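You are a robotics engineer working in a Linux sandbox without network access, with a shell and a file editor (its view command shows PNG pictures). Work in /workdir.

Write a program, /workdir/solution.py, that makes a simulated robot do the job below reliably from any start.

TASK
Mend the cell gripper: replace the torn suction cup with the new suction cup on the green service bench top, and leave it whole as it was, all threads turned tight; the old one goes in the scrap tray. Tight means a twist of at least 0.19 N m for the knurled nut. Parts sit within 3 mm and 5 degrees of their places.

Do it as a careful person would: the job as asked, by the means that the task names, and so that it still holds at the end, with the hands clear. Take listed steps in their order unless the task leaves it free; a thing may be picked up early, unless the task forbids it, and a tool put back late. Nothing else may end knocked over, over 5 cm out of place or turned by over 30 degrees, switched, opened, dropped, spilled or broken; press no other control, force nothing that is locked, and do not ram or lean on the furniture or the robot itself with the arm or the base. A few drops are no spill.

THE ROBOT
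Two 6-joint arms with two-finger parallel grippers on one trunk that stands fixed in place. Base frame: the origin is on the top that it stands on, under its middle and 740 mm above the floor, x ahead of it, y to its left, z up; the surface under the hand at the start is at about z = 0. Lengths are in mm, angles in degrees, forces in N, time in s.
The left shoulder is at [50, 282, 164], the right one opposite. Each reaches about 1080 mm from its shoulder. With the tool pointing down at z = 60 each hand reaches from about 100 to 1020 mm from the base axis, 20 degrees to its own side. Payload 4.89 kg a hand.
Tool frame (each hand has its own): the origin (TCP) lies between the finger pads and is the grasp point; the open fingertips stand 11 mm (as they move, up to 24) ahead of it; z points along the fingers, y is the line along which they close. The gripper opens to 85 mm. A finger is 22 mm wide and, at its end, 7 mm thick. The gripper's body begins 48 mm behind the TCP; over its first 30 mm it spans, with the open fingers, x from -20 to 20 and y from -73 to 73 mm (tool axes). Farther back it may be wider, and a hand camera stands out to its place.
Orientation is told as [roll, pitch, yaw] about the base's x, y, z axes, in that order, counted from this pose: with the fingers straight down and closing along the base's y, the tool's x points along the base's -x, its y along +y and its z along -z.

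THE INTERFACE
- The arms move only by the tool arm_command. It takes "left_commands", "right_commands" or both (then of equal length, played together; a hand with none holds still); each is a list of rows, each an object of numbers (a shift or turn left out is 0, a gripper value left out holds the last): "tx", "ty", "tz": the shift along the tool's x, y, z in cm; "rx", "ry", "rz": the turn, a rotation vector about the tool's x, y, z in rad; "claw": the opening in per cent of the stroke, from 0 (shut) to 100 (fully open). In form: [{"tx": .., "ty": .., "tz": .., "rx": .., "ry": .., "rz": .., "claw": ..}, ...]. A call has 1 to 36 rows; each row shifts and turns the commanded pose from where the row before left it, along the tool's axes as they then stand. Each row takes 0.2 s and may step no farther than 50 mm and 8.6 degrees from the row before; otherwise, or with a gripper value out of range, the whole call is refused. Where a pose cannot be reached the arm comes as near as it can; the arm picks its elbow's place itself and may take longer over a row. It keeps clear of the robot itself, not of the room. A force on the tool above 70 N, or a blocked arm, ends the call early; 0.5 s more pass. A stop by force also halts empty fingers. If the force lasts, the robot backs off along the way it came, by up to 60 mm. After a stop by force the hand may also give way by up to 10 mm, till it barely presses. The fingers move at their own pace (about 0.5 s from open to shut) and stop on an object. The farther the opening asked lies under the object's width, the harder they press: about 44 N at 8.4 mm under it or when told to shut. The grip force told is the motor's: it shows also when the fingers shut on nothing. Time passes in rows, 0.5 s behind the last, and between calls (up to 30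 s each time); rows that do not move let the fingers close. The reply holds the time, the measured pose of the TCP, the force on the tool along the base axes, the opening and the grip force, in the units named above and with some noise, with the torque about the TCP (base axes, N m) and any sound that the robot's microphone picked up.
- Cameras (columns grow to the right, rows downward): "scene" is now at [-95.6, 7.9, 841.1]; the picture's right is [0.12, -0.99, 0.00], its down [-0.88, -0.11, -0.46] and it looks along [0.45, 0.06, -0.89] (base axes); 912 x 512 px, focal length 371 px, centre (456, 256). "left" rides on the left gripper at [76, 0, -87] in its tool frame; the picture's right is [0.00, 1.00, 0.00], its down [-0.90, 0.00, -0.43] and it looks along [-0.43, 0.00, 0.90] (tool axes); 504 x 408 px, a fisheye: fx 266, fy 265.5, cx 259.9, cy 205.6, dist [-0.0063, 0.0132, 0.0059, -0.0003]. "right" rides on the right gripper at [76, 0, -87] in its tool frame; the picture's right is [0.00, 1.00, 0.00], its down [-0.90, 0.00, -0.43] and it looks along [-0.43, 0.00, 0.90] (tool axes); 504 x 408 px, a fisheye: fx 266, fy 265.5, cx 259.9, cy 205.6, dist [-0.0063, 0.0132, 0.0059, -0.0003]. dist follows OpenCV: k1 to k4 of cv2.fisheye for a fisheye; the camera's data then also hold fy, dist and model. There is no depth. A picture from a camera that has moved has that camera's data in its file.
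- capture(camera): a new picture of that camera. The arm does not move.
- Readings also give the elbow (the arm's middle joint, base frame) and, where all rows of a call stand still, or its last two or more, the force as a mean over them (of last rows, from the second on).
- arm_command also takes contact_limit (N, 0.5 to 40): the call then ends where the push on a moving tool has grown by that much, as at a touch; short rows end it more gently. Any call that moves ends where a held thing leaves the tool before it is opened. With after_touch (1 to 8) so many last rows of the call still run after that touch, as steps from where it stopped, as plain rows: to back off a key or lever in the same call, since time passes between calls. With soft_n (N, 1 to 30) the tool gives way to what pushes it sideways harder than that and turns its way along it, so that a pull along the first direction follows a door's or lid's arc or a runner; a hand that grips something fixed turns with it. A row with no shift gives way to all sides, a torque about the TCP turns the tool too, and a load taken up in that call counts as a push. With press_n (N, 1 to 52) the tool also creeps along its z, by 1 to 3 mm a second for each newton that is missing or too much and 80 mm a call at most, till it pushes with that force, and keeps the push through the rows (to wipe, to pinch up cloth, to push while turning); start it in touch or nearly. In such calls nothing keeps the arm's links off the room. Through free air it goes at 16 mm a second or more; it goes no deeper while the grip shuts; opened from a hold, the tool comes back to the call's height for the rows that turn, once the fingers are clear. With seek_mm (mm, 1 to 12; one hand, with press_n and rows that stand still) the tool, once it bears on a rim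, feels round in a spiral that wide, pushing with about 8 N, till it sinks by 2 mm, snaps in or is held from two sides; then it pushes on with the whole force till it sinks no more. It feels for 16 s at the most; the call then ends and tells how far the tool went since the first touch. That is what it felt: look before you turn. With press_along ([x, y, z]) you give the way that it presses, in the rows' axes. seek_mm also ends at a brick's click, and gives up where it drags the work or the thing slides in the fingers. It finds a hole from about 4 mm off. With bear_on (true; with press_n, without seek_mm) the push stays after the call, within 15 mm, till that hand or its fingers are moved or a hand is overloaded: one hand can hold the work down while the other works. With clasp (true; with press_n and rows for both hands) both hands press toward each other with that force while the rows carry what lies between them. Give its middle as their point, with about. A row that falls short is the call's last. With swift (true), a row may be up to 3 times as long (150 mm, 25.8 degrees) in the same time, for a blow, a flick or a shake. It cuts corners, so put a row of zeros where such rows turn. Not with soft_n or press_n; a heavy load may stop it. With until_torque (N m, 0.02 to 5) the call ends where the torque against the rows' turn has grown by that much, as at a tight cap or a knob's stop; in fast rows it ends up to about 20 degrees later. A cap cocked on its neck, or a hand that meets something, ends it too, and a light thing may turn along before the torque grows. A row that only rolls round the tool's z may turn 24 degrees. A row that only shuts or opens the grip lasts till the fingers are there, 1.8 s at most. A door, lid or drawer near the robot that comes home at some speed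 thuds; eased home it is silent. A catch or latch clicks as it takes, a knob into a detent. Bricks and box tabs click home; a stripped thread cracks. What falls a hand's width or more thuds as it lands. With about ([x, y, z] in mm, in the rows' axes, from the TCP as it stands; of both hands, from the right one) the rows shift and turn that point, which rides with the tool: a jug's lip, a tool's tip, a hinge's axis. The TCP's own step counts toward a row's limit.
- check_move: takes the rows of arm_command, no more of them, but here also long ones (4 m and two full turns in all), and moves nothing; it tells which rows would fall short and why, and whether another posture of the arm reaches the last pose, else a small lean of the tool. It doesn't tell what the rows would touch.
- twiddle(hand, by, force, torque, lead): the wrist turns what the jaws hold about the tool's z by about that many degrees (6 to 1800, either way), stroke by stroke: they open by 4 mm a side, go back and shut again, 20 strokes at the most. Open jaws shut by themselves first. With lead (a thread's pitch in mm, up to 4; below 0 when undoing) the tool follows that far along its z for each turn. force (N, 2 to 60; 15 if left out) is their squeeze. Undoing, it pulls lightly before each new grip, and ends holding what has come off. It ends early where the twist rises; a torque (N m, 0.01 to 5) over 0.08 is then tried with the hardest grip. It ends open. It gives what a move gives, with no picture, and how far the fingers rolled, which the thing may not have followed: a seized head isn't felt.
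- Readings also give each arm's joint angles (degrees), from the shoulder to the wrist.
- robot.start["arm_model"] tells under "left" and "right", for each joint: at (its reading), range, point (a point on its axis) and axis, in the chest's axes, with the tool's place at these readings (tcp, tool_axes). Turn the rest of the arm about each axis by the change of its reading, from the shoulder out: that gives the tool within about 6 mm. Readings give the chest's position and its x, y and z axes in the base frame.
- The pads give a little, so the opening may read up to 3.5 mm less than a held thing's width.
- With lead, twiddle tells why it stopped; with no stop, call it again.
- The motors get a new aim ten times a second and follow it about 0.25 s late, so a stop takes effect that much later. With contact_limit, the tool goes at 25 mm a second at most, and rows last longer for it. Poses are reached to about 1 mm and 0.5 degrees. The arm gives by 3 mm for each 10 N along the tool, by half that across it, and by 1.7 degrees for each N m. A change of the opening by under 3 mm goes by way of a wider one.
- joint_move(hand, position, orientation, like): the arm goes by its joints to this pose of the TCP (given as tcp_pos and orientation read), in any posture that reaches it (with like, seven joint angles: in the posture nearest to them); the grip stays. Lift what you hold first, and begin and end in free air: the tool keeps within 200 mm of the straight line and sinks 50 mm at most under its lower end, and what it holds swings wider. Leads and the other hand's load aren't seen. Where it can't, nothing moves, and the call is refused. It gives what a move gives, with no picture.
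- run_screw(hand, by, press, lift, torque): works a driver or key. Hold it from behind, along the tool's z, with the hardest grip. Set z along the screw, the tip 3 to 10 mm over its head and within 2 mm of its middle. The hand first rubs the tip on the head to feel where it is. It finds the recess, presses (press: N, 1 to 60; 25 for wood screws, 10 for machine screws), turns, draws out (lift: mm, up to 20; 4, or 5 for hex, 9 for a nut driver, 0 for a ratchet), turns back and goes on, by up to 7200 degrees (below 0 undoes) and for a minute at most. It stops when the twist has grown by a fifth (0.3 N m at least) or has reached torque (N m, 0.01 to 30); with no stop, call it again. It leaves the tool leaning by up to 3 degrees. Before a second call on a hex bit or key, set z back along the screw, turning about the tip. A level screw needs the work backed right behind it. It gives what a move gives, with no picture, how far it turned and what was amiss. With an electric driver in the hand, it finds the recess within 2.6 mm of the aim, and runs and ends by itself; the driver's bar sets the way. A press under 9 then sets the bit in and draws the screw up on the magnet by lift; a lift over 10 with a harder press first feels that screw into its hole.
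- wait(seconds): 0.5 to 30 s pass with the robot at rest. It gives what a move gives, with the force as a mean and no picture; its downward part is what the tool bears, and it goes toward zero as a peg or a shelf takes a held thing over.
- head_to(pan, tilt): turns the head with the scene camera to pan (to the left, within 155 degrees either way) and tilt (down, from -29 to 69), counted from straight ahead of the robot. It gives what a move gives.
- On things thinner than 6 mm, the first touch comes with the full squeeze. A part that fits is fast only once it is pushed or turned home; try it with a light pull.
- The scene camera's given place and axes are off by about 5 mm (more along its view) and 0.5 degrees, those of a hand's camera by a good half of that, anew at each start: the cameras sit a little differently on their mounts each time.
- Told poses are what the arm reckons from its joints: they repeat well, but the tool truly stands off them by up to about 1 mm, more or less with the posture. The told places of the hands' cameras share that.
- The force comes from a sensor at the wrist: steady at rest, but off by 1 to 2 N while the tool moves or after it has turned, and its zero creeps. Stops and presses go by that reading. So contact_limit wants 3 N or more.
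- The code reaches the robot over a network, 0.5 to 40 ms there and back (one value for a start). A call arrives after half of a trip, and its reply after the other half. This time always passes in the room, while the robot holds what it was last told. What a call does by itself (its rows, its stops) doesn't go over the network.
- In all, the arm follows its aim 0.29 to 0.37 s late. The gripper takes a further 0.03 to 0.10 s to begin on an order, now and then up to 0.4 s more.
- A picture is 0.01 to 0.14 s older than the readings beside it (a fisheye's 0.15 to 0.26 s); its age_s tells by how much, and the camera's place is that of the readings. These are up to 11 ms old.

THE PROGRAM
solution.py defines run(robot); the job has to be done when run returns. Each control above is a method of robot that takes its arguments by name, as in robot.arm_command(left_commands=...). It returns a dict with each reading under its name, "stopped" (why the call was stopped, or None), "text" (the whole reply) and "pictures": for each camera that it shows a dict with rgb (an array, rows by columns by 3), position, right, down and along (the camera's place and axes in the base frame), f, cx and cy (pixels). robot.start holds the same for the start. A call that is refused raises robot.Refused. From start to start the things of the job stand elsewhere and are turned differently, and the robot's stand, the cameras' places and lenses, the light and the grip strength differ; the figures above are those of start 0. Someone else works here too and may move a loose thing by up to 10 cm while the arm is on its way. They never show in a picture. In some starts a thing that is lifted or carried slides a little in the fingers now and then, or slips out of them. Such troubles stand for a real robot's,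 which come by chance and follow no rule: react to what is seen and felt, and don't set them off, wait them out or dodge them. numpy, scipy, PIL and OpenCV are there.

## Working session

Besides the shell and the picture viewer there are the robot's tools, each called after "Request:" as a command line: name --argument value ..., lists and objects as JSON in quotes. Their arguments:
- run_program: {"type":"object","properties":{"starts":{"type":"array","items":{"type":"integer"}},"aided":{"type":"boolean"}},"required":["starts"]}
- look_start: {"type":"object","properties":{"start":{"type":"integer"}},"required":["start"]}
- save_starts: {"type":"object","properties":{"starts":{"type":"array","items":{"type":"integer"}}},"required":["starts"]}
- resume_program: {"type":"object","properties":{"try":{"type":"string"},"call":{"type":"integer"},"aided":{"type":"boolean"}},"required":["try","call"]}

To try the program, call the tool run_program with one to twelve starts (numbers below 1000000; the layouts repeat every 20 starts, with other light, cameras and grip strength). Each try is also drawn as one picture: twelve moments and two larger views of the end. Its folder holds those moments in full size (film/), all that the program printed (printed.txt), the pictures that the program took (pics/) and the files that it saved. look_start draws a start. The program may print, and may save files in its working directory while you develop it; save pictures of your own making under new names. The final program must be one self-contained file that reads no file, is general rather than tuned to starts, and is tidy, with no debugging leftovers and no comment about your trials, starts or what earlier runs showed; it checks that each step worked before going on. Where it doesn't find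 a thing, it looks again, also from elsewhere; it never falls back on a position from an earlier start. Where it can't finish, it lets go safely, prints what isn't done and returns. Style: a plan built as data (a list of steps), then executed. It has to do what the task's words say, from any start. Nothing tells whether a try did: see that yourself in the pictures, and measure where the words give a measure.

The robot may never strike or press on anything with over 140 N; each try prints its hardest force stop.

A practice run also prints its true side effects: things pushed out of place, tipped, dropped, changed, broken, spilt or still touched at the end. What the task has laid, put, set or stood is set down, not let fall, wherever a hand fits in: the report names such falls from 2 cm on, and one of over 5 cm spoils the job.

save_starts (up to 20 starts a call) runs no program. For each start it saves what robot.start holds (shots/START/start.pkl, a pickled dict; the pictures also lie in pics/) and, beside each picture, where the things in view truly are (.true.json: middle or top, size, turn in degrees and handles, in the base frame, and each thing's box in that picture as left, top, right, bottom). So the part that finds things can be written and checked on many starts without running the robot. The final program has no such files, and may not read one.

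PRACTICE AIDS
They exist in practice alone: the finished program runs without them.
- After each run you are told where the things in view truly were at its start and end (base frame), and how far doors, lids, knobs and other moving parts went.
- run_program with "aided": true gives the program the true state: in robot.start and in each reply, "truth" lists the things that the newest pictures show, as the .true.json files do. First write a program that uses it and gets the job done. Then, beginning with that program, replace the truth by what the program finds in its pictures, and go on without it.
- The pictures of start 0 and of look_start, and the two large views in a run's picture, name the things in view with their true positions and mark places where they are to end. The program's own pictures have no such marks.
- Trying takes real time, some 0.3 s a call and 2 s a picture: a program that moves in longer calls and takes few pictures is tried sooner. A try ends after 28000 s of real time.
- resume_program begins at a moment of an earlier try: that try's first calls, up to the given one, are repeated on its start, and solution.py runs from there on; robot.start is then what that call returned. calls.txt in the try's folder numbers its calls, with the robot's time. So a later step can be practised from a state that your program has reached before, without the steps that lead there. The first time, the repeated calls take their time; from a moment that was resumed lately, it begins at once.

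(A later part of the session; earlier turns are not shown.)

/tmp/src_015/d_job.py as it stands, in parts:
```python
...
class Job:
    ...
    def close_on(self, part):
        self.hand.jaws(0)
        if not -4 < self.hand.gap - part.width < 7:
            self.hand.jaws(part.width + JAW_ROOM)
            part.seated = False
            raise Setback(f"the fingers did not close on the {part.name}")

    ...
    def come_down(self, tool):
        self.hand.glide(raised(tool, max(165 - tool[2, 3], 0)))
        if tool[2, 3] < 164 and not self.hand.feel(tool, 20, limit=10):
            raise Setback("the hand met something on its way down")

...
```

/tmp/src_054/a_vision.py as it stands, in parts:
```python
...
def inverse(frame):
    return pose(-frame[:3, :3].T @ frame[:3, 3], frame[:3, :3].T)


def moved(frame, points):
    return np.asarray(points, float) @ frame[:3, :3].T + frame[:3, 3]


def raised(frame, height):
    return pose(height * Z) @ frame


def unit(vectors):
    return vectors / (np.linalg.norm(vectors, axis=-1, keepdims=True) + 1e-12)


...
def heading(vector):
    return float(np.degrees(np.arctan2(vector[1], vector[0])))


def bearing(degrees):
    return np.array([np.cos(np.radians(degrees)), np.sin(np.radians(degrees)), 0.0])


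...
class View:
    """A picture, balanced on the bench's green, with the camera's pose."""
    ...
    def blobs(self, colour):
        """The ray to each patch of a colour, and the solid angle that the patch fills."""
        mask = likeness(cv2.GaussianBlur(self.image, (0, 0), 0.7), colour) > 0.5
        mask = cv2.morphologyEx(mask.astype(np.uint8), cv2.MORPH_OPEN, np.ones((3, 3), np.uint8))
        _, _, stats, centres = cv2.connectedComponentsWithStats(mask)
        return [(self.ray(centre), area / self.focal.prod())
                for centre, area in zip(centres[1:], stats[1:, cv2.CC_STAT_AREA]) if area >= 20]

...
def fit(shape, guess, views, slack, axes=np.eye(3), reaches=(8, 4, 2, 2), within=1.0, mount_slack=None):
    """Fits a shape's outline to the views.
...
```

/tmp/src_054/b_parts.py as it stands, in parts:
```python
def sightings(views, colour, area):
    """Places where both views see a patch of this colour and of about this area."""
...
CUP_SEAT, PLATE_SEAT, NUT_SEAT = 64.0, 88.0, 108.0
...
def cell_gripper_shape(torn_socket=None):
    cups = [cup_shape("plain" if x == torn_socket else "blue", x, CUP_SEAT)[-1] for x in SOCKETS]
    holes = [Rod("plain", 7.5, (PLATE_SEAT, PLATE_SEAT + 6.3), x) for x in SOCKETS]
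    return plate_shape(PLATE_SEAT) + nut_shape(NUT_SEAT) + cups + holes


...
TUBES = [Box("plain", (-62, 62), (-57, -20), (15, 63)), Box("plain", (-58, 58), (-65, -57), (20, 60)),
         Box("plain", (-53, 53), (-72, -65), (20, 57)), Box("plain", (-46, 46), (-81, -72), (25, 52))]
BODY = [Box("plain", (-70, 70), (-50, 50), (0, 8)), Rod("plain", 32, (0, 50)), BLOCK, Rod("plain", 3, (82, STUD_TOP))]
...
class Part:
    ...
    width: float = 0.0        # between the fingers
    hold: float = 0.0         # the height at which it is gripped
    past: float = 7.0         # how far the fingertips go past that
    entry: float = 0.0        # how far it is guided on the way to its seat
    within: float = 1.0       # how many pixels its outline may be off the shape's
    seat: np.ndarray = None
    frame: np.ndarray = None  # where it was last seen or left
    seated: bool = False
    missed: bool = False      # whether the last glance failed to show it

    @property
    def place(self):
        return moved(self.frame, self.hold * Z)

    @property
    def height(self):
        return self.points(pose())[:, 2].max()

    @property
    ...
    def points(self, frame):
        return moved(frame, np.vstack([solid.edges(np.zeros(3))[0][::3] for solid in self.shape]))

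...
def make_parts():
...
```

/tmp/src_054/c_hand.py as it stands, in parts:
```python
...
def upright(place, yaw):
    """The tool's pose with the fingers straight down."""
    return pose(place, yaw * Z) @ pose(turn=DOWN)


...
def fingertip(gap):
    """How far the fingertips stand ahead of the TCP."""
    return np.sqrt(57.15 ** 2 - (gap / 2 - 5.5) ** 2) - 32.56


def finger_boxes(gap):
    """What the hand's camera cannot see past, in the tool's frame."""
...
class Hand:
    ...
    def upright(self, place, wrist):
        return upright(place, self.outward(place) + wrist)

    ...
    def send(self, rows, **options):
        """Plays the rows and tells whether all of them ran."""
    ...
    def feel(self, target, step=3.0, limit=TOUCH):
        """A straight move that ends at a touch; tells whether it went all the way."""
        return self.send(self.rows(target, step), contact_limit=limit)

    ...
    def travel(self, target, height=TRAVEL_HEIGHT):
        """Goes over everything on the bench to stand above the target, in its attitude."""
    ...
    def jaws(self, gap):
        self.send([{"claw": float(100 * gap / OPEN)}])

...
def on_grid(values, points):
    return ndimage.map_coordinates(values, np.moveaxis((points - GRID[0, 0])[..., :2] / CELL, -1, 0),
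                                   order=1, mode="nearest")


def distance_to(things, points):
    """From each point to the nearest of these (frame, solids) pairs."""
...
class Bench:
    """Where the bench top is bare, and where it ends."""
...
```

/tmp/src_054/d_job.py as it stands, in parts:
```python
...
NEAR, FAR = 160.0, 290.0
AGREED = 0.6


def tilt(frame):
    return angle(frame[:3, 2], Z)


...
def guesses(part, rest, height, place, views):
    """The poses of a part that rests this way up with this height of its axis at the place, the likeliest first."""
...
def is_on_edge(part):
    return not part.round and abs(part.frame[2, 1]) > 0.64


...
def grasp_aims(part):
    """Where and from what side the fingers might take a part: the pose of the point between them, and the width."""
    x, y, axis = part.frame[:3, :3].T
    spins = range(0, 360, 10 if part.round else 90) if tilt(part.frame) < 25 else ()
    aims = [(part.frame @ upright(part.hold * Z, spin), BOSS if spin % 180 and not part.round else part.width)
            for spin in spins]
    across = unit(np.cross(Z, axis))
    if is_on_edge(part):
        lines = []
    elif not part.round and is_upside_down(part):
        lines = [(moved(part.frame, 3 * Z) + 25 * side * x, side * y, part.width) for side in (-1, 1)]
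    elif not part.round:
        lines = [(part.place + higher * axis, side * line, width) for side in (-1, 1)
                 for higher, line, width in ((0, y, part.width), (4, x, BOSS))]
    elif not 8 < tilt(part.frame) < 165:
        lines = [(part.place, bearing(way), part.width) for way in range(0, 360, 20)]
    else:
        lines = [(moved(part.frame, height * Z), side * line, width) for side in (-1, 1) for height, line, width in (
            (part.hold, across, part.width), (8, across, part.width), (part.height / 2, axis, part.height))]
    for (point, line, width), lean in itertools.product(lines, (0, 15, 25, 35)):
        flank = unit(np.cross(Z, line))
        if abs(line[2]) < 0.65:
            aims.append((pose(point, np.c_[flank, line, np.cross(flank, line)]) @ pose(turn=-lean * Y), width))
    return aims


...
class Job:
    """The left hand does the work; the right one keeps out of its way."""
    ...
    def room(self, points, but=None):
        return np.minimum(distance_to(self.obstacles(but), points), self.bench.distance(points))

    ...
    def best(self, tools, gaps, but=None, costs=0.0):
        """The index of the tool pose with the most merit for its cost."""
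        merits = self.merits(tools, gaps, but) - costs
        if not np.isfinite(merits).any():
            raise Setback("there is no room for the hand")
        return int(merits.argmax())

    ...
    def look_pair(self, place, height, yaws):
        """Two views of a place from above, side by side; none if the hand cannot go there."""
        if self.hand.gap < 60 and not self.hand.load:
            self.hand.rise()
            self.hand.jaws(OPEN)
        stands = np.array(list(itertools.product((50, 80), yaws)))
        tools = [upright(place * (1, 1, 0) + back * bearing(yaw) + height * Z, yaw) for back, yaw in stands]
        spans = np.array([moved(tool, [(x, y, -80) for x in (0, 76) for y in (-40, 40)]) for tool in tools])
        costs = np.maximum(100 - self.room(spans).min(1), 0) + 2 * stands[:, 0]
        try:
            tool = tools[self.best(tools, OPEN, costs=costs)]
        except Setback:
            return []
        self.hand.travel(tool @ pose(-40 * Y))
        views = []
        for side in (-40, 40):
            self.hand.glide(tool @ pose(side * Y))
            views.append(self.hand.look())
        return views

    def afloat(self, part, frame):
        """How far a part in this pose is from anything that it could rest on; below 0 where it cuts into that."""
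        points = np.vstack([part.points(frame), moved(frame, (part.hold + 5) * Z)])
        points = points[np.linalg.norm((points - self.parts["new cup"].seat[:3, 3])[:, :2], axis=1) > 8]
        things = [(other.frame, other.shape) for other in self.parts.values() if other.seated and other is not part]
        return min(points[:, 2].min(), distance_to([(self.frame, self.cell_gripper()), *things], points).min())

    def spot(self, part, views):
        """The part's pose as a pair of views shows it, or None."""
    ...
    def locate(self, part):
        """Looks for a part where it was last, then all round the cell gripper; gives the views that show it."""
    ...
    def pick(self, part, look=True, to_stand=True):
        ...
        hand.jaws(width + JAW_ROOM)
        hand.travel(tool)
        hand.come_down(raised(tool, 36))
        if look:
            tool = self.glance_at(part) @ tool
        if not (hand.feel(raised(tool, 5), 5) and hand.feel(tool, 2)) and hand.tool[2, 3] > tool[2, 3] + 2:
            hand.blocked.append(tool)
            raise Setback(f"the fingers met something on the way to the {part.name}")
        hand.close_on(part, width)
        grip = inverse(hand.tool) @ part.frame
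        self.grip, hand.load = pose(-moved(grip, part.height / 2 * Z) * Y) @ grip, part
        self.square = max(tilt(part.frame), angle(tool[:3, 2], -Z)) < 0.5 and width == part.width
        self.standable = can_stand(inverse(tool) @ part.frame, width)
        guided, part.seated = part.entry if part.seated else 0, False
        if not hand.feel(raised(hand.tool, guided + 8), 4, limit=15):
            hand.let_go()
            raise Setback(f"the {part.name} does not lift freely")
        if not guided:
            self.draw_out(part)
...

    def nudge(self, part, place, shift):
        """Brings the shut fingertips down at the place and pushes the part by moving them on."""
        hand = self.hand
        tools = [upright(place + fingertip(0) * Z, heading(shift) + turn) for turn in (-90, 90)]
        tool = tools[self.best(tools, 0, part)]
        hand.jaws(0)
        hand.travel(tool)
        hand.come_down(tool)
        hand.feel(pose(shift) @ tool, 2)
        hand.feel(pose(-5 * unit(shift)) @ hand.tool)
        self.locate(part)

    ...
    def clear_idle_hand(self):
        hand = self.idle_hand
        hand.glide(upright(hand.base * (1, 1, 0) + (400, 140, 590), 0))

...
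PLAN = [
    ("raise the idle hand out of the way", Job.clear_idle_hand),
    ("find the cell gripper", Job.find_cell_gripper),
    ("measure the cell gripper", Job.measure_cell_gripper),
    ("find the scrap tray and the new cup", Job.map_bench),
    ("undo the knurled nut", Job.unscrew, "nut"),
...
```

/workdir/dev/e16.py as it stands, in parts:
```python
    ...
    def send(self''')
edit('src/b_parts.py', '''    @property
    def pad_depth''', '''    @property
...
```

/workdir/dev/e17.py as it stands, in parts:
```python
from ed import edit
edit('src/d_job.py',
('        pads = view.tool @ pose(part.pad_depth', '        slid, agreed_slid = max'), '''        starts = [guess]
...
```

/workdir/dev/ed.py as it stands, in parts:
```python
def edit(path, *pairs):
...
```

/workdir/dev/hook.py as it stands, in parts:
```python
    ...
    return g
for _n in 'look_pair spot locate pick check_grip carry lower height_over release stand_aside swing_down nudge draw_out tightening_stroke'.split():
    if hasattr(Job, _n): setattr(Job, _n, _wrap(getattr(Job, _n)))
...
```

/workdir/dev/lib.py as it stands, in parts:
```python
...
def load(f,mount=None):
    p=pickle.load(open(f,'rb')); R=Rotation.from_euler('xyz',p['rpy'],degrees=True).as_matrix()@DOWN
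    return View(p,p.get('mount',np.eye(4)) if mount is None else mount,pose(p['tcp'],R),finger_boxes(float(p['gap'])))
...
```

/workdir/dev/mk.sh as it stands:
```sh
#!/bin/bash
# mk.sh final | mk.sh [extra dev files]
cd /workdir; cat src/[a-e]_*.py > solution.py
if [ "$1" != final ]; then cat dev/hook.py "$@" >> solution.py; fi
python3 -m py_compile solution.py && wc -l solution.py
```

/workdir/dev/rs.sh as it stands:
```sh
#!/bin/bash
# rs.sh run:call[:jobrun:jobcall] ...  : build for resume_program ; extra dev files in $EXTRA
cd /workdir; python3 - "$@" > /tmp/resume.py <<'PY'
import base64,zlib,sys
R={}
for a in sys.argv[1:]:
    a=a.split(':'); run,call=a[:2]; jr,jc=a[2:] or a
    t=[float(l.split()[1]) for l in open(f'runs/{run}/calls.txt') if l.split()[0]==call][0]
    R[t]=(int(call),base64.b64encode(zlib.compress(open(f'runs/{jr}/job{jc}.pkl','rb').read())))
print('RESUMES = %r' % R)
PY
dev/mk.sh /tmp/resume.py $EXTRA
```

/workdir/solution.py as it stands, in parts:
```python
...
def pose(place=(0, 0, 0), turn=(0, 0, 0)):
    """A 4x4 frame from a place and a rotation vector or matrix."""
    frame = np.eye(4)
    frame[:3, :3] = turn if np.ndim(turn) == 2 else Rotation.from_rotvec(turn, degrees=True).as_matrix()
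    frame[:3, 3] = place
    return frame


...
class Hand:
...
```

View /workdir/runs/054_start805/film.png

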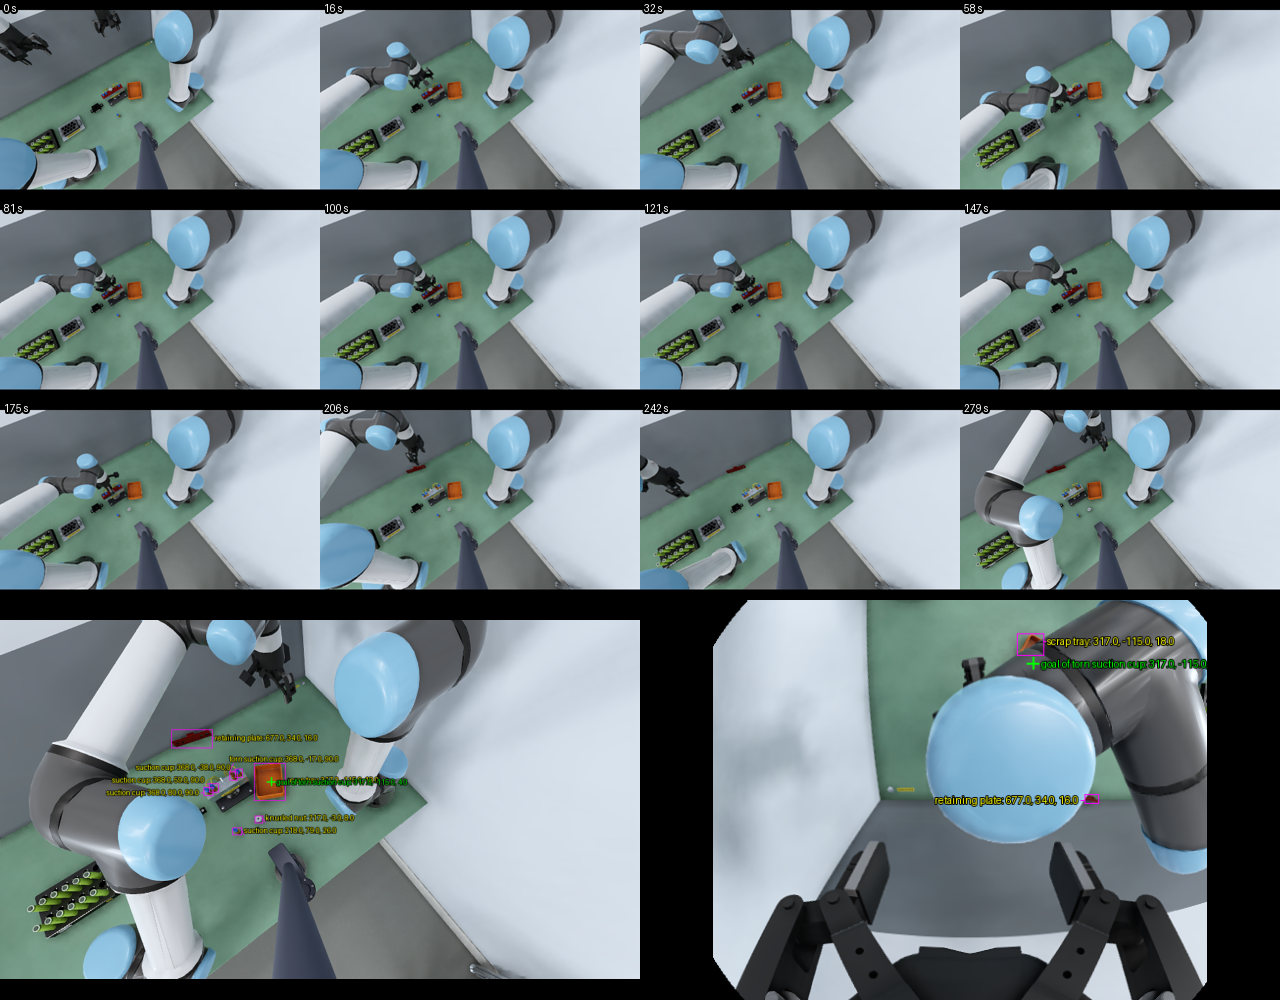

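```bash
cd /workdir; ls runs/054_start805 runs/054_start805/pics | head -80; sed -n '115,220p' runs/054_start805/calls.txt | cut -c1-200
```

```text
runs/054_start805:
calls.txt
film
film.png
pics
printed.txt
solution.py

runs/054_start805/pics:
000_left.json
000_left.png
000_right.json
000_right.png
000_scene.json
000_scene.png
005_left.json
005_left.png
012_left.json
012_left.png
019_left.json
019_left.png
026_left.json
026_left.png
033_left.json
033_left.png
040_left.json
040_left.png
043_left.json
043_left.png
048_left.json
048_left.png
051_left.json
051_left.png
056_left.json
056_left.png
059_left.json
059_left.png
125_left.json
125_left.png
149_left.json
149_left.png
152_left.json
152_left.png
158_left.json
158_left.png
161_left.json
161_left.png
166_left.json
166_left.png
170_left.json
170_left.png
174_left.json
174_left.png
177_left.json
177_left.png
183_left.json
183_left.png
186_left.json
186_left.png
190_left.json
190_left.png
193_left.json
193_left.png
200_left.json
200_left.png
203_left.json
203_left.png
208_left.json
208_left.png
212_left.json
212_left.png
216_left.json
216_left.png
219_left.json
219_left.png
115 174.8 s arm_command
116 176.5 s arm_command
117 179.6 s arm_command
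118 181.2 s arm_command
119 184.4 s arm_command
120 185.9 s arm_command
121 186.9 s arm_command
122 187.8 s arm_command
123 188.8 s wait
124 188.8 s capture
125 189.9 s arm_command
126 190.9 s wait
127 191.0 s capture
128 192.7 s arm_command
129 194.5 s arm_command
130 195.4 s arm_command
131 196.4 s wait
132 196.4 s capture
133 197.5 s arm_command
134 198.5 s wait
135 198.5 s capture
136 201.1 s arm_command
137 202.6 s arm_command
138 203.4 s arm_command
139 204.4 s wait
140 204.4 s capture
141 205.5 s arm_command
142 206.5 s wait
143 206.6 s capture
144 209.1 s arm_command
145 210.0 s arm_command
146 211.0 s wait
147 211.0 s capture
148 212.1 s arm_command
149 213.1 s wait
150 213.1 s capture
151 215.6 s arm_command
152 217.3 s arm_command
153 218.2 s arm_command
154 219.2 s wait
155 219.2 s capture
156 220.3 s arm_command
157 221.3 s wait
158 221.3 s capture
159 222.7 s arm_command
160 223.5 s arm_command
161 224.5 s wait
162 224.6 s capture
163 225.6 s arm_command
164 226.7 s wait
165 226.7 s capture
166 227.6 s arm_command
167 229.9 s arm_command
168 231.1 s arm_command
169 232.0 s arm_command
170 233.0 s wait
171 233.0 s capture
172 234.1 s arm_command
173 235.1 s wait
174 235.1 s capture
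175 236.1 s arm_command
176 238.4 s arm_command
177 239.2 s arm_command
178 240.2 s wait
179 240.3 s capture
180 241.3 s arm_command
181 242.4 s wait
182 242.4 s capture
183 245.7 s arm_command
184 246.6 s arm_command
185 247.6 s wait
186 247.6 s capture
187 248.7 s arm_command
188 249.7 s wait
189 249.7 s capture
190 250.7 s arm_command
191 251.5 s arm_command
192 252.4 s arm_command
193 253.3 s arm_command
194 254.1 s arm_command
195 255.0 s arm_command
196 255.9 s arm_command
197 256.7 s arm_command
198 257.6 s arm_command
199 259.1 s arm_command
200 259.9 s arm_command
201 260.8 s arm_command
202 261.7 s arm_command
203 264.6 s arm_command
204 265.4 s arm_command
205 266.3 s arm_command
206 267.1 s arm_command
207 268.0 s arm_command
208 268.9 s arm_command
209 269.8 s arm_command
210 271.3 s arm_command
211 272.1 s arm_command
212 273.0 s arm_command
213 273.8 s arm_command
214 275.1 s arm_command
215 276.0 s arm_command
216 276.9 s arm_command
217 277.7 s arm_command
218 278.6 s arm_command
```

```bash
cd /workdir && python3 - <<'E'
import json,glob
from PIL import Image, ImageDraw
fs=sorted(glob.glob('runs/054_start805/pics/*_left.png'))[13:]
W=Image.new('RGB',(5*378,4*306))
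for k,f in enumerate(fs):
    j=json.load(open(f[:-3]+'json')); print(f[-12:], j.get('position'), j.get('along'))
    im=Image.open(f).resize((378,306)); ImageDraw.Draw(im).text((5,5),f[-12:-9],fill=(255,255,0)); W.paste(im,(k%5*378,k//5*306))
W.save('pics/m805.png')
E
sed -n '98,122p' runs/054_start805/calls.txt | tr '\n' ';'
```

```text
149_left.png [567.8, -7.3, 247.5] [0.0059, 0.4322, -0.9017]
152_left.png [488.9, -7.1, 247.5] [0.0013, 0.4257, -0.9049]
158_left.png [268.2, -27.5, 376.8] [0.3036, 0.3045, -0.9028]
161_left.png [212.2, 27.4, 376.3] [0.2988, 0.308, -0.9033]
166_left.png [468.1, 66.3, 377.2] [-0.3011, -0.3074, -0.9027]
170_left.png [524.0, 9.4, 377.0] [-0.3013, -0.3071, -0.9027]
174_left.png [358.4, 176.3, 377.4] [-0.3074, -0.3048, -0.9014]
177_left.png [414.2, 119.8, 376.7] [-0.2997, -0.3061, -0.9036]
183_left.png [376.9, -137.3, 377.4] [0.3059, 0.2991, -0.9038]
186_left.png [321.9, -81.5, 377.0] [0.3039, 0.3093, -0.9011]
190_left.png [307.3, -28.0, 247.1] [0.3095, 0.3046, -0.9008]
193_left.png [250.6, 28.6, 246.4] [0.3015, 0.3061, -0.9031]
200_left.png [427.4, 65.9, 247.5] [-0.3003, -0.3055, -0.9036]
203_left.png [484.2, 9.2, 246.4] [-0.3005, -0.3052, -0.9036]
208_left.png [381.9, 356.1, 376.8] [-0.0114, -0.4279, -0.9038]
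212_left.png [459.2, 354.9, 377.4] [0.0058, -0.4299, -0.9029]
216_left.png [411.2, -153.8, 376.5] [-0.3031, -0.3059, -0.9025]
219_left.png [466.8, -209.9, 376.4] [-0.3065, -0.3086, -0.9004]
98 147.1 s arm_command;99 148.6 s arm_command;100 150.8 s arm_command;101 156.9 s arm_command;102 158.0 s wait;103 158.0 s capture;104 159.5 s arm_command;105 160.8 s arm_command;106 162.3 s arm_command;107 163.3 s arm_command;108 165.2 s arm_command;109 166.6 s arm_command;110 167.9 s arm_command;111 169.5 s arm_command;112 170.4 s arm_command;113 171.5 s arm_command;114 173.6 s arm_command;115 174.8 s arm_command;116 176.5 s arm_command;117 179.6 s arm_command;118 181.2 s arm_command;119 184.4 s arm_command;120 185.9 s arm_command;121 186.9 s arm_command;122 187.8 s arm_command;
```

View /workdir/pics/m805.png

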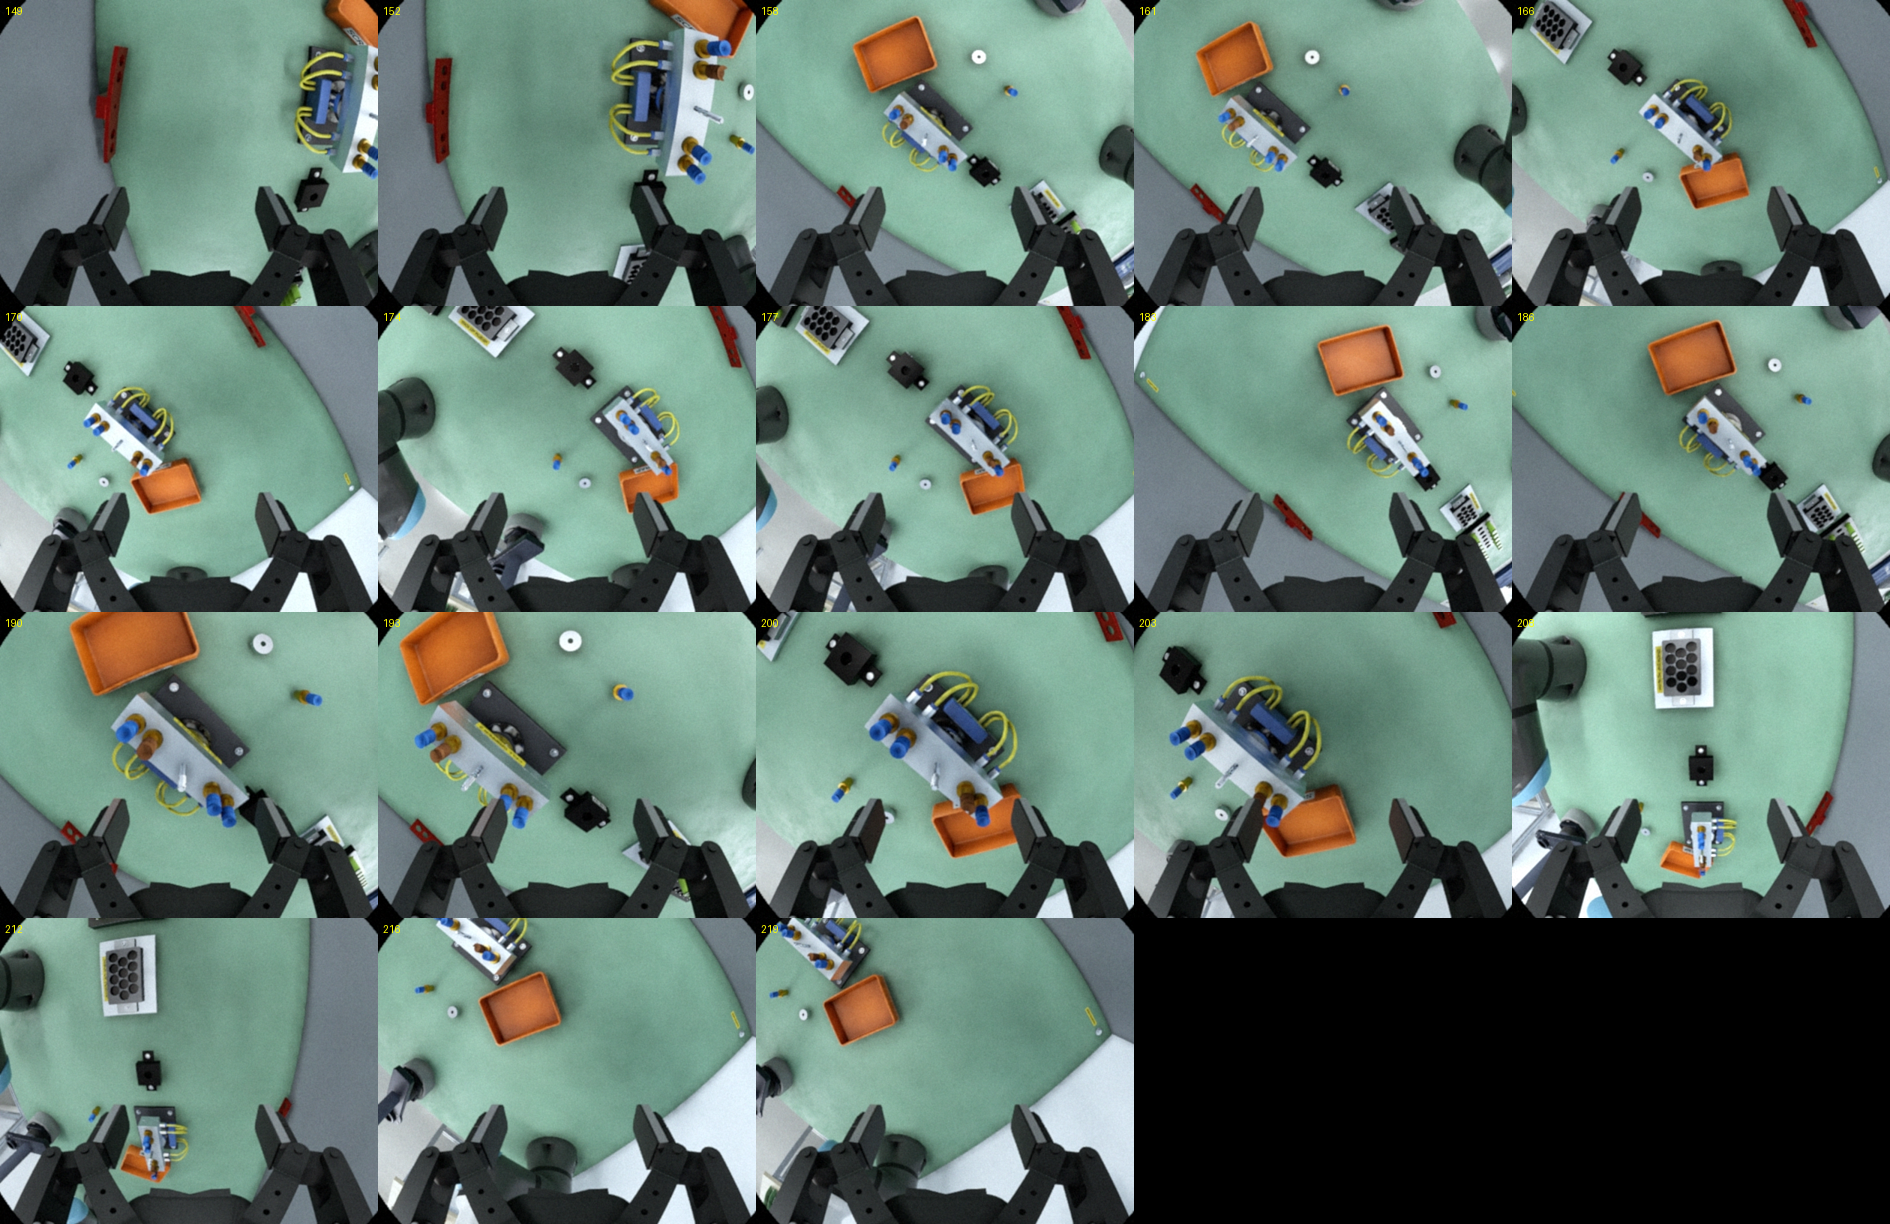

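```bash
cd /workdir && cat src/[a-e]_*.py > solution.py && cat >> solution.py <<'E'

def run(robot):
    hand = Hand(robot, "left") if "arm_model" in robot.start else None
    r = robot.wait(seconds=0.5); print(r["text"])
    class H(Hand):
        def __init__(s): s.robot, s.side, s.reply, s.load = robot, "left", r, None
    h = H()
    for shift in ((0, 40, 0), (-40, 0, 0), (0, 0, -40)):
        rows = h.rows(pose(shift) @ h.tool, 45)
        print(shift, robot.check_move(left_commands=rows)["text"])
    for shift in ((40, 0, 0), (0, -40, 0), (0, 0, 40)):
        rows = h.rows(pose(shift) @ h.tool, 45)
        print(shift, robot.check_move(left_commands=rows)["text"])
E
```

```text
(no output)
```

Request:
resume_program --try "054_start805" --call 191

```text
start 805: the program ran to its end; ended at 253 s after 7 calls; force stops 0; side effects: none; picture: runs/055_start805/film.png
truly, at the start (base frame, mm): suction cup middle [368.0, 59.0, 90.0], turned -90.0 degrees; suction cup middle [368.0, 80.0, 90.0], turned -90.0 degrees; suction cup middle [218.0, 79.0, 26.0], turned -66.0 degrees; suction cup middle [368.0, -37.0, 90.0], turned -90.0 degrees; retaining plate middle [368.0, 21.0, 98.0], turned -90.0 degrees; knurled nut middle [368.0, 21.0, 115.0], turned -90.0 degrees; torn suction cup middle [368.0, -17.0, 90.0], turned -90.0 degrees; grip scrap top [317.0, -115.0, 4.0], turned 153.0 degrees; scrap tray middle [317.0, -115.0, 18.0], turned 153.0 degrees
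truly, at the end (base frame, mm): suction cup middle [368.0, 59.0, 90.0], turned -90.0 degrees; suction cup middle [368.0, 80.0, 90.0], turned -90.0 degrees; suction cup middle [218.0, 79.0, 26.0], turned -66.0 degrees; suction cup middle [368.0, -38.0, 90.0], turned -90.0 degrees; retaining plate middle [677.0, 34.0, 16.0], turned -103.0 degrees; knurled nut middle [217.0, -3.0, 8.0], turned -69.0 degrees; torn suction cup middle [368.0, -17.0, 90.0], turned -90.0 degrees; grip scrap top [317.0, -115.0, 4.0], turned 153.0 degrees; scrap tray middle [317.0, -115.0, 18.0], turned 153.0 degrees
time: 252.5
left_tcp_pos: [413.9, -257.0, 287.9]
left_orientation: [0.0, -0.3, -134.8]
left_force: [8.6, -3.5, 7.0]
left_mean force: [8.54, -3.25, 7.22]
left_ft_torque: [0.45, 1.16, -0.04]
left_finger_gap: 85.1
left_gripper_force: 0.0
left_joint angles: [52.2, 37.9, 0.0, 47.7, 85.6, 89.7, -82.6]
left_elbow: [214.0, 210.0, 499.8]
right_tcp_pos: [459.7, -280.7, 589.7]
right_orientation: [0.0, 0.0, 0.0]
right_force: [-0.6, -0.2, 0.2]
right_mean force: [-0.75, -0.22, 0.51]
right_ft_torque: [0.03, -0.08, 0.04]
right_finger_gap: 85.1
right_gripper_force: 0.1
right_joint angles: [0.7, -0.8, 0.0, 52.6, 51.8, 90.0, 0.8]
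right_elbow: [54.2, -412.9, 588.9]
chest position: [-0.0, -0.2, 164.0]
chest axes: [[1.0, 0.0, 0.0], [0.0, 1.0, 0.0], [0.0, 0.0, 1.0]]
head pan, tilt: [-36.0, 68.8]
(0, 40, 0) left hand would fall short: row 1 (row 1: the arm would meet the other arm; short by 40.0 mm and 0.0 degrees; no clear posture reaches the last pose from here; it does with the tool turned by [11.0, -11.0, 0.0] degrees about the base axes)
(-40, 0, 0) every row is in reach
(0, 0, -40) every row is in reach
(40, 0, 0) left hand would fall short: row 1 (row 1: the arm would meet the other arm; short by 40.0 mm and 0.0 degrees; no clear posture reaches the last pose from here; it does with the tool turned by [0.0, -15.0, 0.0] degrees about the base axes)
(0, -40, 0) every row is in reach
(0, 0, 40) left hand would fall short: row 1 (row 1: the arm would meet the other arm; short by 40.0 mm and 0.0 degrees; no clear posture reaches the last pose from here; it does with the tool turned by [0.0, -15.0, 0.0] degrees about the base axes)
```

```bash
cd /workdir && cat src/[a-e]_*.py > /tmp/sol_off.py && cat > dev/off805.py <<'E'
import sys, json; sys.path.insert(0,'/tmp')
import sol_off as S
from sol_off import *
from PIL import Image
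np.set_printoptions(suppress=True, precision=1, linewidth=200)
def load(n, cam='left'):
    f='/workdir/runs/054_start805/pics/%03d_%s.'%(n,cam)
    p=json.load(open(f+'json')); p['rgb']=np.array(Image.open(f+'png').convert('RGB'))
    v=View(p)
    if cam=='left':
        c=pose((76,0,-87), Rotation.from_matrix(np.array([[0,1,0],[-.903,0,-.43],[-.43,0,.903]]).T).as_matrix())
        v.tool=v.told@inverse(c); v.screens=[(v.tool,finger_boxes(85))]
    return v
frame=pose((368,21,0),90*Z)
views=[load(0,'scene')]+[load(n) for n in (5,12,19,26,33,40,43)]
b=Bench(views,[(frame,BODY+TUBES)])
for y in (-200,-100,0,34,100,200,300): print(y, on_grid(b.to_edge, np.array([[x,y,0] for x in (600,660,677,690,700,710,720)])))
pl=make_parts()['plate']; vs=[load(149),load(152)]
for place in sightings(vs,'red',4200):
    print('patch',place)
    for rest in pl.rests:
        for st in guesses(pl,rest,8,place,vs)[:2]:
            f,a=fit(pl.shape,st,vs,(6,6,8,12,12,8)); print(rest, moved(f,10*Z), round(tilt(f)), round(heading(f[:3,0])), round(a,2), pl.points(f)[:,2].min())
for v in vs: print([(r,s) for r,s in v.blobs('red')])
E
python3 dev/off805.py
```

```text
-200 [ 79.  19.   2. -11. -21. -25. -25.]
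-100 [ 79.  19.   2. -11. -21. -25. -25.]
0 [ 79.  19.   2. -11. -21. -25. -25.]
34 [ 79.  19.   2. -11. -21. -25. -25.]
100 [ 79.  19.   2. -11. -21. -25. -25.]
200 [ 79.  19.   2. -11. -21. -25. -25.]
300 [ 79.  19.   2. -11. -21. -25. -25.]
patch [680.1  33.9   5.4]
0 [671.4  36.5  25. ] 20 85 0.51 -1.0043847090784936
0 [671.2  39.2  26.7] 22 73 0.44 4.843228343493882
90 [679.7  36.4  13.1] 89 77 0.83 -3.3248381007884706
90 [679.7  36.4  13.1] 89 77 0.83 -3.336409922406883
180 [678.6  35.   12.2] 147 73 0.43 -5.75801087761063
180 [685.5  35.9   1. ] 153 79 0.43 -15.343427299076403
[(array([ 0.4,  0.1, -0.9]), np.float64(0.030528298146496186))]
[(array([-0.7, -0.3, -0.7]), np.float64(0.0022938702688925705)), (array([ 0.6,  0.1, -0.8]), np.float64(0.04053920111011993))]
```

```bash
cd /workdir && cat >> dev/off805.py <<'E'
print('--- with the mount fitted')
mv=[load(n) for n in (5,12,19,26,33)]
fr,a=fit(cell_gripper_shape(), frame, mv, (10, 10, 0, 0, 0, 5), reaches=(16, 12, 8, 4, 2), mount_slack=(3, 3, 3, 0.5, 0.5, 0.5))
fr,a=fit(cell_gripper_shape(-38.2), fr, mv, (3, 3, 0, 0, 0, 2), reaches=(3, 2, 2), mount_slack=(2, 2, 2, 0.4, 0.4, 0.4))
mount=inverse(mv[0].told)@mv[0].camera; print(fr[:3,3],a)
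j=Job.__new__(Job); j.parts=make_parts(); j.frame=fr; j.bench=b; j.sound_cups=[-58.6,38.2,58.6]
for n,s in {"nut": (0, 0, NUT_SEAT), "plate": (0, 0, PLATE_SEAT),"torn cup": (-38.2, 0, CUP_SEAT), "new cup": (-38.2, 0, CUP_SEAT)}.items(): j.parts[n].seat=fr@pose(s)
pl=j.parts['plate']; pl.frame=pose((528,19,0),90*Z)
_f=S.fit
def f2(*a,**k):
    r=_f(*a,**k); print('   fit',moved(r[0],10*Z),round(tilt(r[0])),round(r[1],2),'afloat %.1f'%j.afloat(pl,r[0])); return r
S.fit=f2
for pair in ((149,152),(166,170),(174,177)):
    vs=[load(n) for n in pair]
    for v in vs: v.camera=v.told@mount
    print(pair, j.spot(pl,vs))
E
python3 dev/off805.py | sed -n '/---/,$p'
```

```text
--- with the mount fitted
[367.8  20.    0. ] 0.9219858156028369
   fit [528.  19.  10.] 0 0.0 afloat 0.0
   fit [367.8  20.   98. ] 0 0.0 afloat -3.0
   fit [669.9  34.8  26.7] 20 0.53 afloat 0.7
   fit [669.   37.1  29.1] 22 0.46 afloat 6.7
   fit [677.4  34.7  15.7] 90 0.83 afloat -0.4
   fit [677.4  34.7  15.6] 90 0.82 afloat -0.4
   fit [682.   34.7  -7.7] 166 0.38 afloat -21.2
   fit [683.5  33.7   3.8] 153 0.44 afloat -12.2
(149, 152) [[  0.2  -0.    1.  667.6]
 [  1.    0.   -0.2  36.9]
 [  0.    1.    0.   16. ]
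 [  0.    0.    0.    1. ]]
   fit [528.  19.  10.] 0 0.0 afloat 0.0
   fit [367.8  20.   98. ] 0 0.0 afloat -3.0
   fit [678.   12.6   0.1] 48 0.23 afloat -19.8
   fit [677.7  11.6   0.6] 47 0.21 afloat -22.3
   fit [671.1   9.3  10.5] 99 0.2 afloat -12.5
   fit [668.5  19.3  12.4] 115 0.34 afloat -15.7
   fit [667.9  14.8   7. ] 179 0.06 afloat -3.1
   fit [668.4  14.1   8.9] 175 0.06 afloat -2.4
(166, 170) None
   fit [528.  19.  10.] 0 0.0 afloat 0.0
   fit [367.8  20.   98. ] 0 0.0 afloat -3.0
(174, 177) None
```

```bash
cd /workdir && python3 - <<'E'
import sys; sys.path.insert(0,'dev')
from ed import edit
edit('src/d_job.py',
'(400, 140, 590)', '(300, 140, 680)',
'''        stands = np.array(list(itertools.product((50, 80), yaws)))
        tools = [upright(place * (1, 1, 0) + back * bearing(yaw) + height * Z, yaw) for back, yaw in stands]
''',
'''        over, inward = place * (1, 1, 0) + height * Z, bearing(heading(self.frame[:3, 3] - place))
        stands = np.array(list(itertools.product((0, 40, 80), yaws)))
        tools = [upright(over + short * inward + 50 * bearing(yaw), yaw) for short, yaw in stands]
''',
'''        hand.close_on(part, width)
        grip = inverse(hand.tool) @ part.frame
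''',
'''        hand.close_on(part, width)
        grip, part.tries = inverse(hand.tool) @ part.frame, 0
''',
('    def nudge(self', '        if is_on_edge(part):\n            way'),
'''    def point_at(self, part, place, way, lean=0):
        """Brings the shut fingertips down to the place, with the hand leaning so far this way."""
        tools = [pose(place, lean * unit(np.cross(Z, way))) @ upright(fingertip(0) * Z, heading(way) + turn)
                 for turn in (-90, 90)]
        tool = tools[self.best(tools, 0, part)]
        self.hand.jaws(0)
        self.hand.travel(tool)
        self.hand.come_down(tool)

    def nudge(self, part, place, shift):
        """Pushes the part with the fingertips, from this place on."""
        hand = self.hand
        self.point_at(part, place, shift)
        hand.feel(pose(shift) @ hand.tool, 2)
        hand.feel(pose(-5 * unit(shift)) @ hand.tool)
        self.locate(part)

    def drag_clear(self, part):
        """Sets the fingertips lightly on the part's top and draws it the way where there is most room."""
        hand, points = self.hand, part.points(part.frame)
        top = np.append(points[:, :2].mean(0), points[:, 2].max())
        way = max(map(bearing, range(0, 360, 15)),
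                  key=lambda way: sum(self.room(points + far * way, part).min() for far in (15, 40, DRAG)))
        self.point_at(part, top + 20 * way + 12 * Z, way, 35)
        hand.feel(pose(-26 * way) @ hand.tool)
        hand.feel(raised(hand.tool, -top[2] - 4), 2)
        hand.send(hand.rows(pose(DRAG * way) @ hand.tool, 5), press_n=4, press_along=(-hand.tool[2, :3]).tolist())
        hand.feel(raised(hand.tool, 15), limit=15)
        self.locate(part)

    def lay_open(self, part):
        """Drags a part clear after two failed grips, tips the plate off its edge, or slides the tray off a part."""
        tray, points = self.parts["tray"], part.points(part.frame)
        to_tray = distance_to([(tray.frame, tray.shape)], points).min()
        part.tries += 1
        if part.tries % 3 == 0 and to_tray > -3 and points[:, 2].min() < 3:
            self.drag_clear(part)
''',
'''        if is_on_edge(part):
            way''', '''        elif is_on_edge(part):
            way''',
'AGREED = 0.6\n', 'AGREED = 0.6\nDRAG = 80.0\n')
edit('src/b_parts.py',
'''    missed: bool = False      # whether the last glance failed to show it
''','''    missed: bool = False      # whether the last glance failed to show it
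    tries: int = 0            # how often the hand has set out for it since it last had it
''')
E
cat dev/inj.py; cat > /tmp/stop.py <<'E'
del PLAN[7:-1]
E
dev/mk.sh /tmp/stop.py
```

```text
# dev: forced drops
import os as _os, random as _random
_start = int(_os.getcwd().split('start')[-1]) if 'start' in _os.getcwd() else None
_I = dict(load=None, left=None, rng=None)
def inject(r, name, k):
    j = _S['job']
    if j is None: return
    if _I['rng'] is None:
        _I['rng'] = _random.Random(str(r.start['left_tcp_pos']) + str(r.start['pictures']['scene']['rgb'].sum())); _I['n'] = {}
    rng = _I['rng']; part = j.hand.load
    if part is not _I['load']:
        _I['load'] = part; _I['left'] = None
        if part is not None and _I['n'].get(part.name, 0) < 1 and rng.random() < DROP.get(part.name, 0): _I['left'] = rng.uniform(30, 260)
    rows = k.get('left_commands')
    if _I['left'] is None or not rows or 'seek_mm' in k: return
    for i, row in enumerate(rows):
        _I['left'] -= 10 * np.linalg.norm([row.get(a, 0) for a in ('tx', 'ty', 'tz')])
        if _I['left'] < 0:
            if i: r.arm_command(**{**k, 'left_commands': rows[:i]})
            k['left_commands'] = rows[i:]
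            l = r.arm_command(left_commands=[{'claw': (j.hand.gap + 9) / .85}, {'tz': 0.}, {'tz': 0.}]); r.arm_command(left_commands=[{'claw': 0}])
            log('!! DROP', part.name, l['left_tcp_pos']); _I['left'] = None; _I['n'][part.name] = _I['n'].get(part.name, 0) + 1
            k['left_commands'] = [{'tz': 0.}] if r.wait(seconds=.5)['left_finger_gap'] < 5 else rows[i:]
            return
DROP = {'nut': .8, 'plate': .7, 'torn cup': .3, 'new cup': .8}
1577 solution.py
```

Request:
run_program --starts '[805]' --aided true

```text
start 805: the program ran to its end; ended at 205 s after 130 calls; force stops 0; side effects: none; picture: runs/056_start805/film.png
truly, at the start (base frame, mm): suction cup middle [368.0, 59.0, 90.0], turned -90.0 degrees; suction cup middle [368.0, 80.0, 90.0], turned -90.0 degrees; suction cup middle [218.0, 79.0, 26.0], turned -66.0 degrees; suction cup middle [368.0, -37.0, 90.0], turned -90.0 degrees; retaining plate middle [368.0, 21.0, 98.0], turned -90.0 degrees; knurled nut middle [368.0, 21.0, 115.0], turned -90.0 degrees; torn suction cup middle [368.0, -17.0, 90.0], turned -90.0 degrees; grip scrap top [317.0, -115.0, 4.0], turned 153.0 degrees; scrap tray middle [317.0, -115.0, 18.0], turned 153.0 degrees
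truly, at the end (base frame, mm): suction cup middle [368.0, 59.0, 90.0], turned -90.0 degrees; suction cup middle [368.0, 79.0, 90.0], turned -90.0 degrees; suction cup middle [218.0, 79.0, 26.0], turned -66.0 degrees; suction cup middle [368.0, -38.0, 90.0], turned -90.0 degrees; retaining plate middle [528.0, 93.0, 10.0], turned -90.0 degrees; knurled nut middle [505.0, -51.0, 8.0], turned -49.0 degrees; torn suction cup middle [368.0, -17.0, 90.0], turned -90.0 degrees; grip scrap top [317.0, -115.0, 4.0], turned 153.0 degrees; scrap tray middle [317.0, -115.0, 18.0], turned 153.0 degrees
The cell gripper is mended.
```

```bash
cd /workdir && grep SAVED runs/056_start805/log.txt; cat > /tmp/p805.py <<'E'
def patch(j):
    p = j.parts['plate']; p.seated = False; p.frame = pose((528, 19, 0), 90 * Z); j.parts['nut'].frame = pose((217, -3, 0))
    j.clear_idle_hand(); j.hand.reply = j.idle_hand.reply
E
sed -i "s/swing_down nudge draw_out/swing_down nudge drag_clear point_at draw_out/" dev/hook.py
N=$(grep 'SAVED.*set_aside plate' runs/056_start805/log.txt | head -1 | awk '{print $3}'); EXTRA=/tmp/p805.py dev/rs.sh 054_start805:119:056_start805:$N
```

```text
   0.0  SAVED 0 clear_idle_hand
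   2.8  SAVED 1 find_cell_gripper
   5.8  SAVED 4 measure_cell_gripper
  27.4  SAVED 28 map_bench
  56.0  SAVED 51 unscrew nut
 149.1  SAVED 98 set_aside nut
 167.5  SAVED 108 set_aside plate
 201.5  SAVED 127 withdraw
1580 solution.py
```

Request:
resume_program --try "054_start805" --call 119 --aided true

```text
start 805: the program ran to its end; ended at 898 s after 575 calls; force stops 0; side effects: none; picture: runs/057_start805/film.png
truly, at the start (base frame, mm): suction cup middle [368.0, 59.0, 90.0], turned -90.0 degrees; suction cup middle [368.0, 80.0, 90.0], turned -90.0 degrees; suction cup middle [218.0, 79.0, 26.0], turned -66.0 degrees; suction cup middle [368.0, -37.0, 90.0], turned -90.0 degrees; retaining plate middle [368.0, 21.0, 98.0], turned -90.0 degrees; knurled nut middle [368.0, 21.0, 115.0], turned -90.0 degrees; torn suction cup middle [368.0, -17.0, 90.0], turned -90.0 degrees; grip scrap top [317.0, -115.0, 4.0], turned 153.0 degrees; scrap tray middle [317.0, -115.0, 18.0], turned 153.0 degrees
truly, at the end (base frame, mm): suction cup middle [368.0, 59.0, 90.0], turned -90.0 degrees; suction cup middle [368.0, 79.0, 90.0], turned -90.0 degrees; suction cup middle [368.0, -17.0, 90.0], turned -83.0 degrees; suction cup middle [368.0, -38.0, 90.0], turned -90.0 degrees; retaining plate middle [368.0, 21.0, 98.0], turned -90.0 degrees; knurled nut middle [368.0, 21.0, 115.0], turned -64.0 degrees; torn suction cup middle [318.0, -114.0, 30.0], turned -77.0 degrees; grip scrap top [317.0, -115.0, 4.0], turned 153.0 degrees; scrap tray middle [317.0, -115.0, 18.0], turned 153.0 degrees
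set the retaining plate aside: there is no room for the hand
set the retaining plate aside: there is no room for the hand
set the retaining plate aside: the plate lies so that it cannot be gripped
set the retaining plate aside: there is no room for the hand
set the retaining plate aside: there is no room for the hand
set the retaining plate aside: the plate lies so that it cannot be gripped
put the retaining plate back: the plate is no longer where it was seen
The nut is tight at 0.36 N m.
The cell gripper is mended.
```

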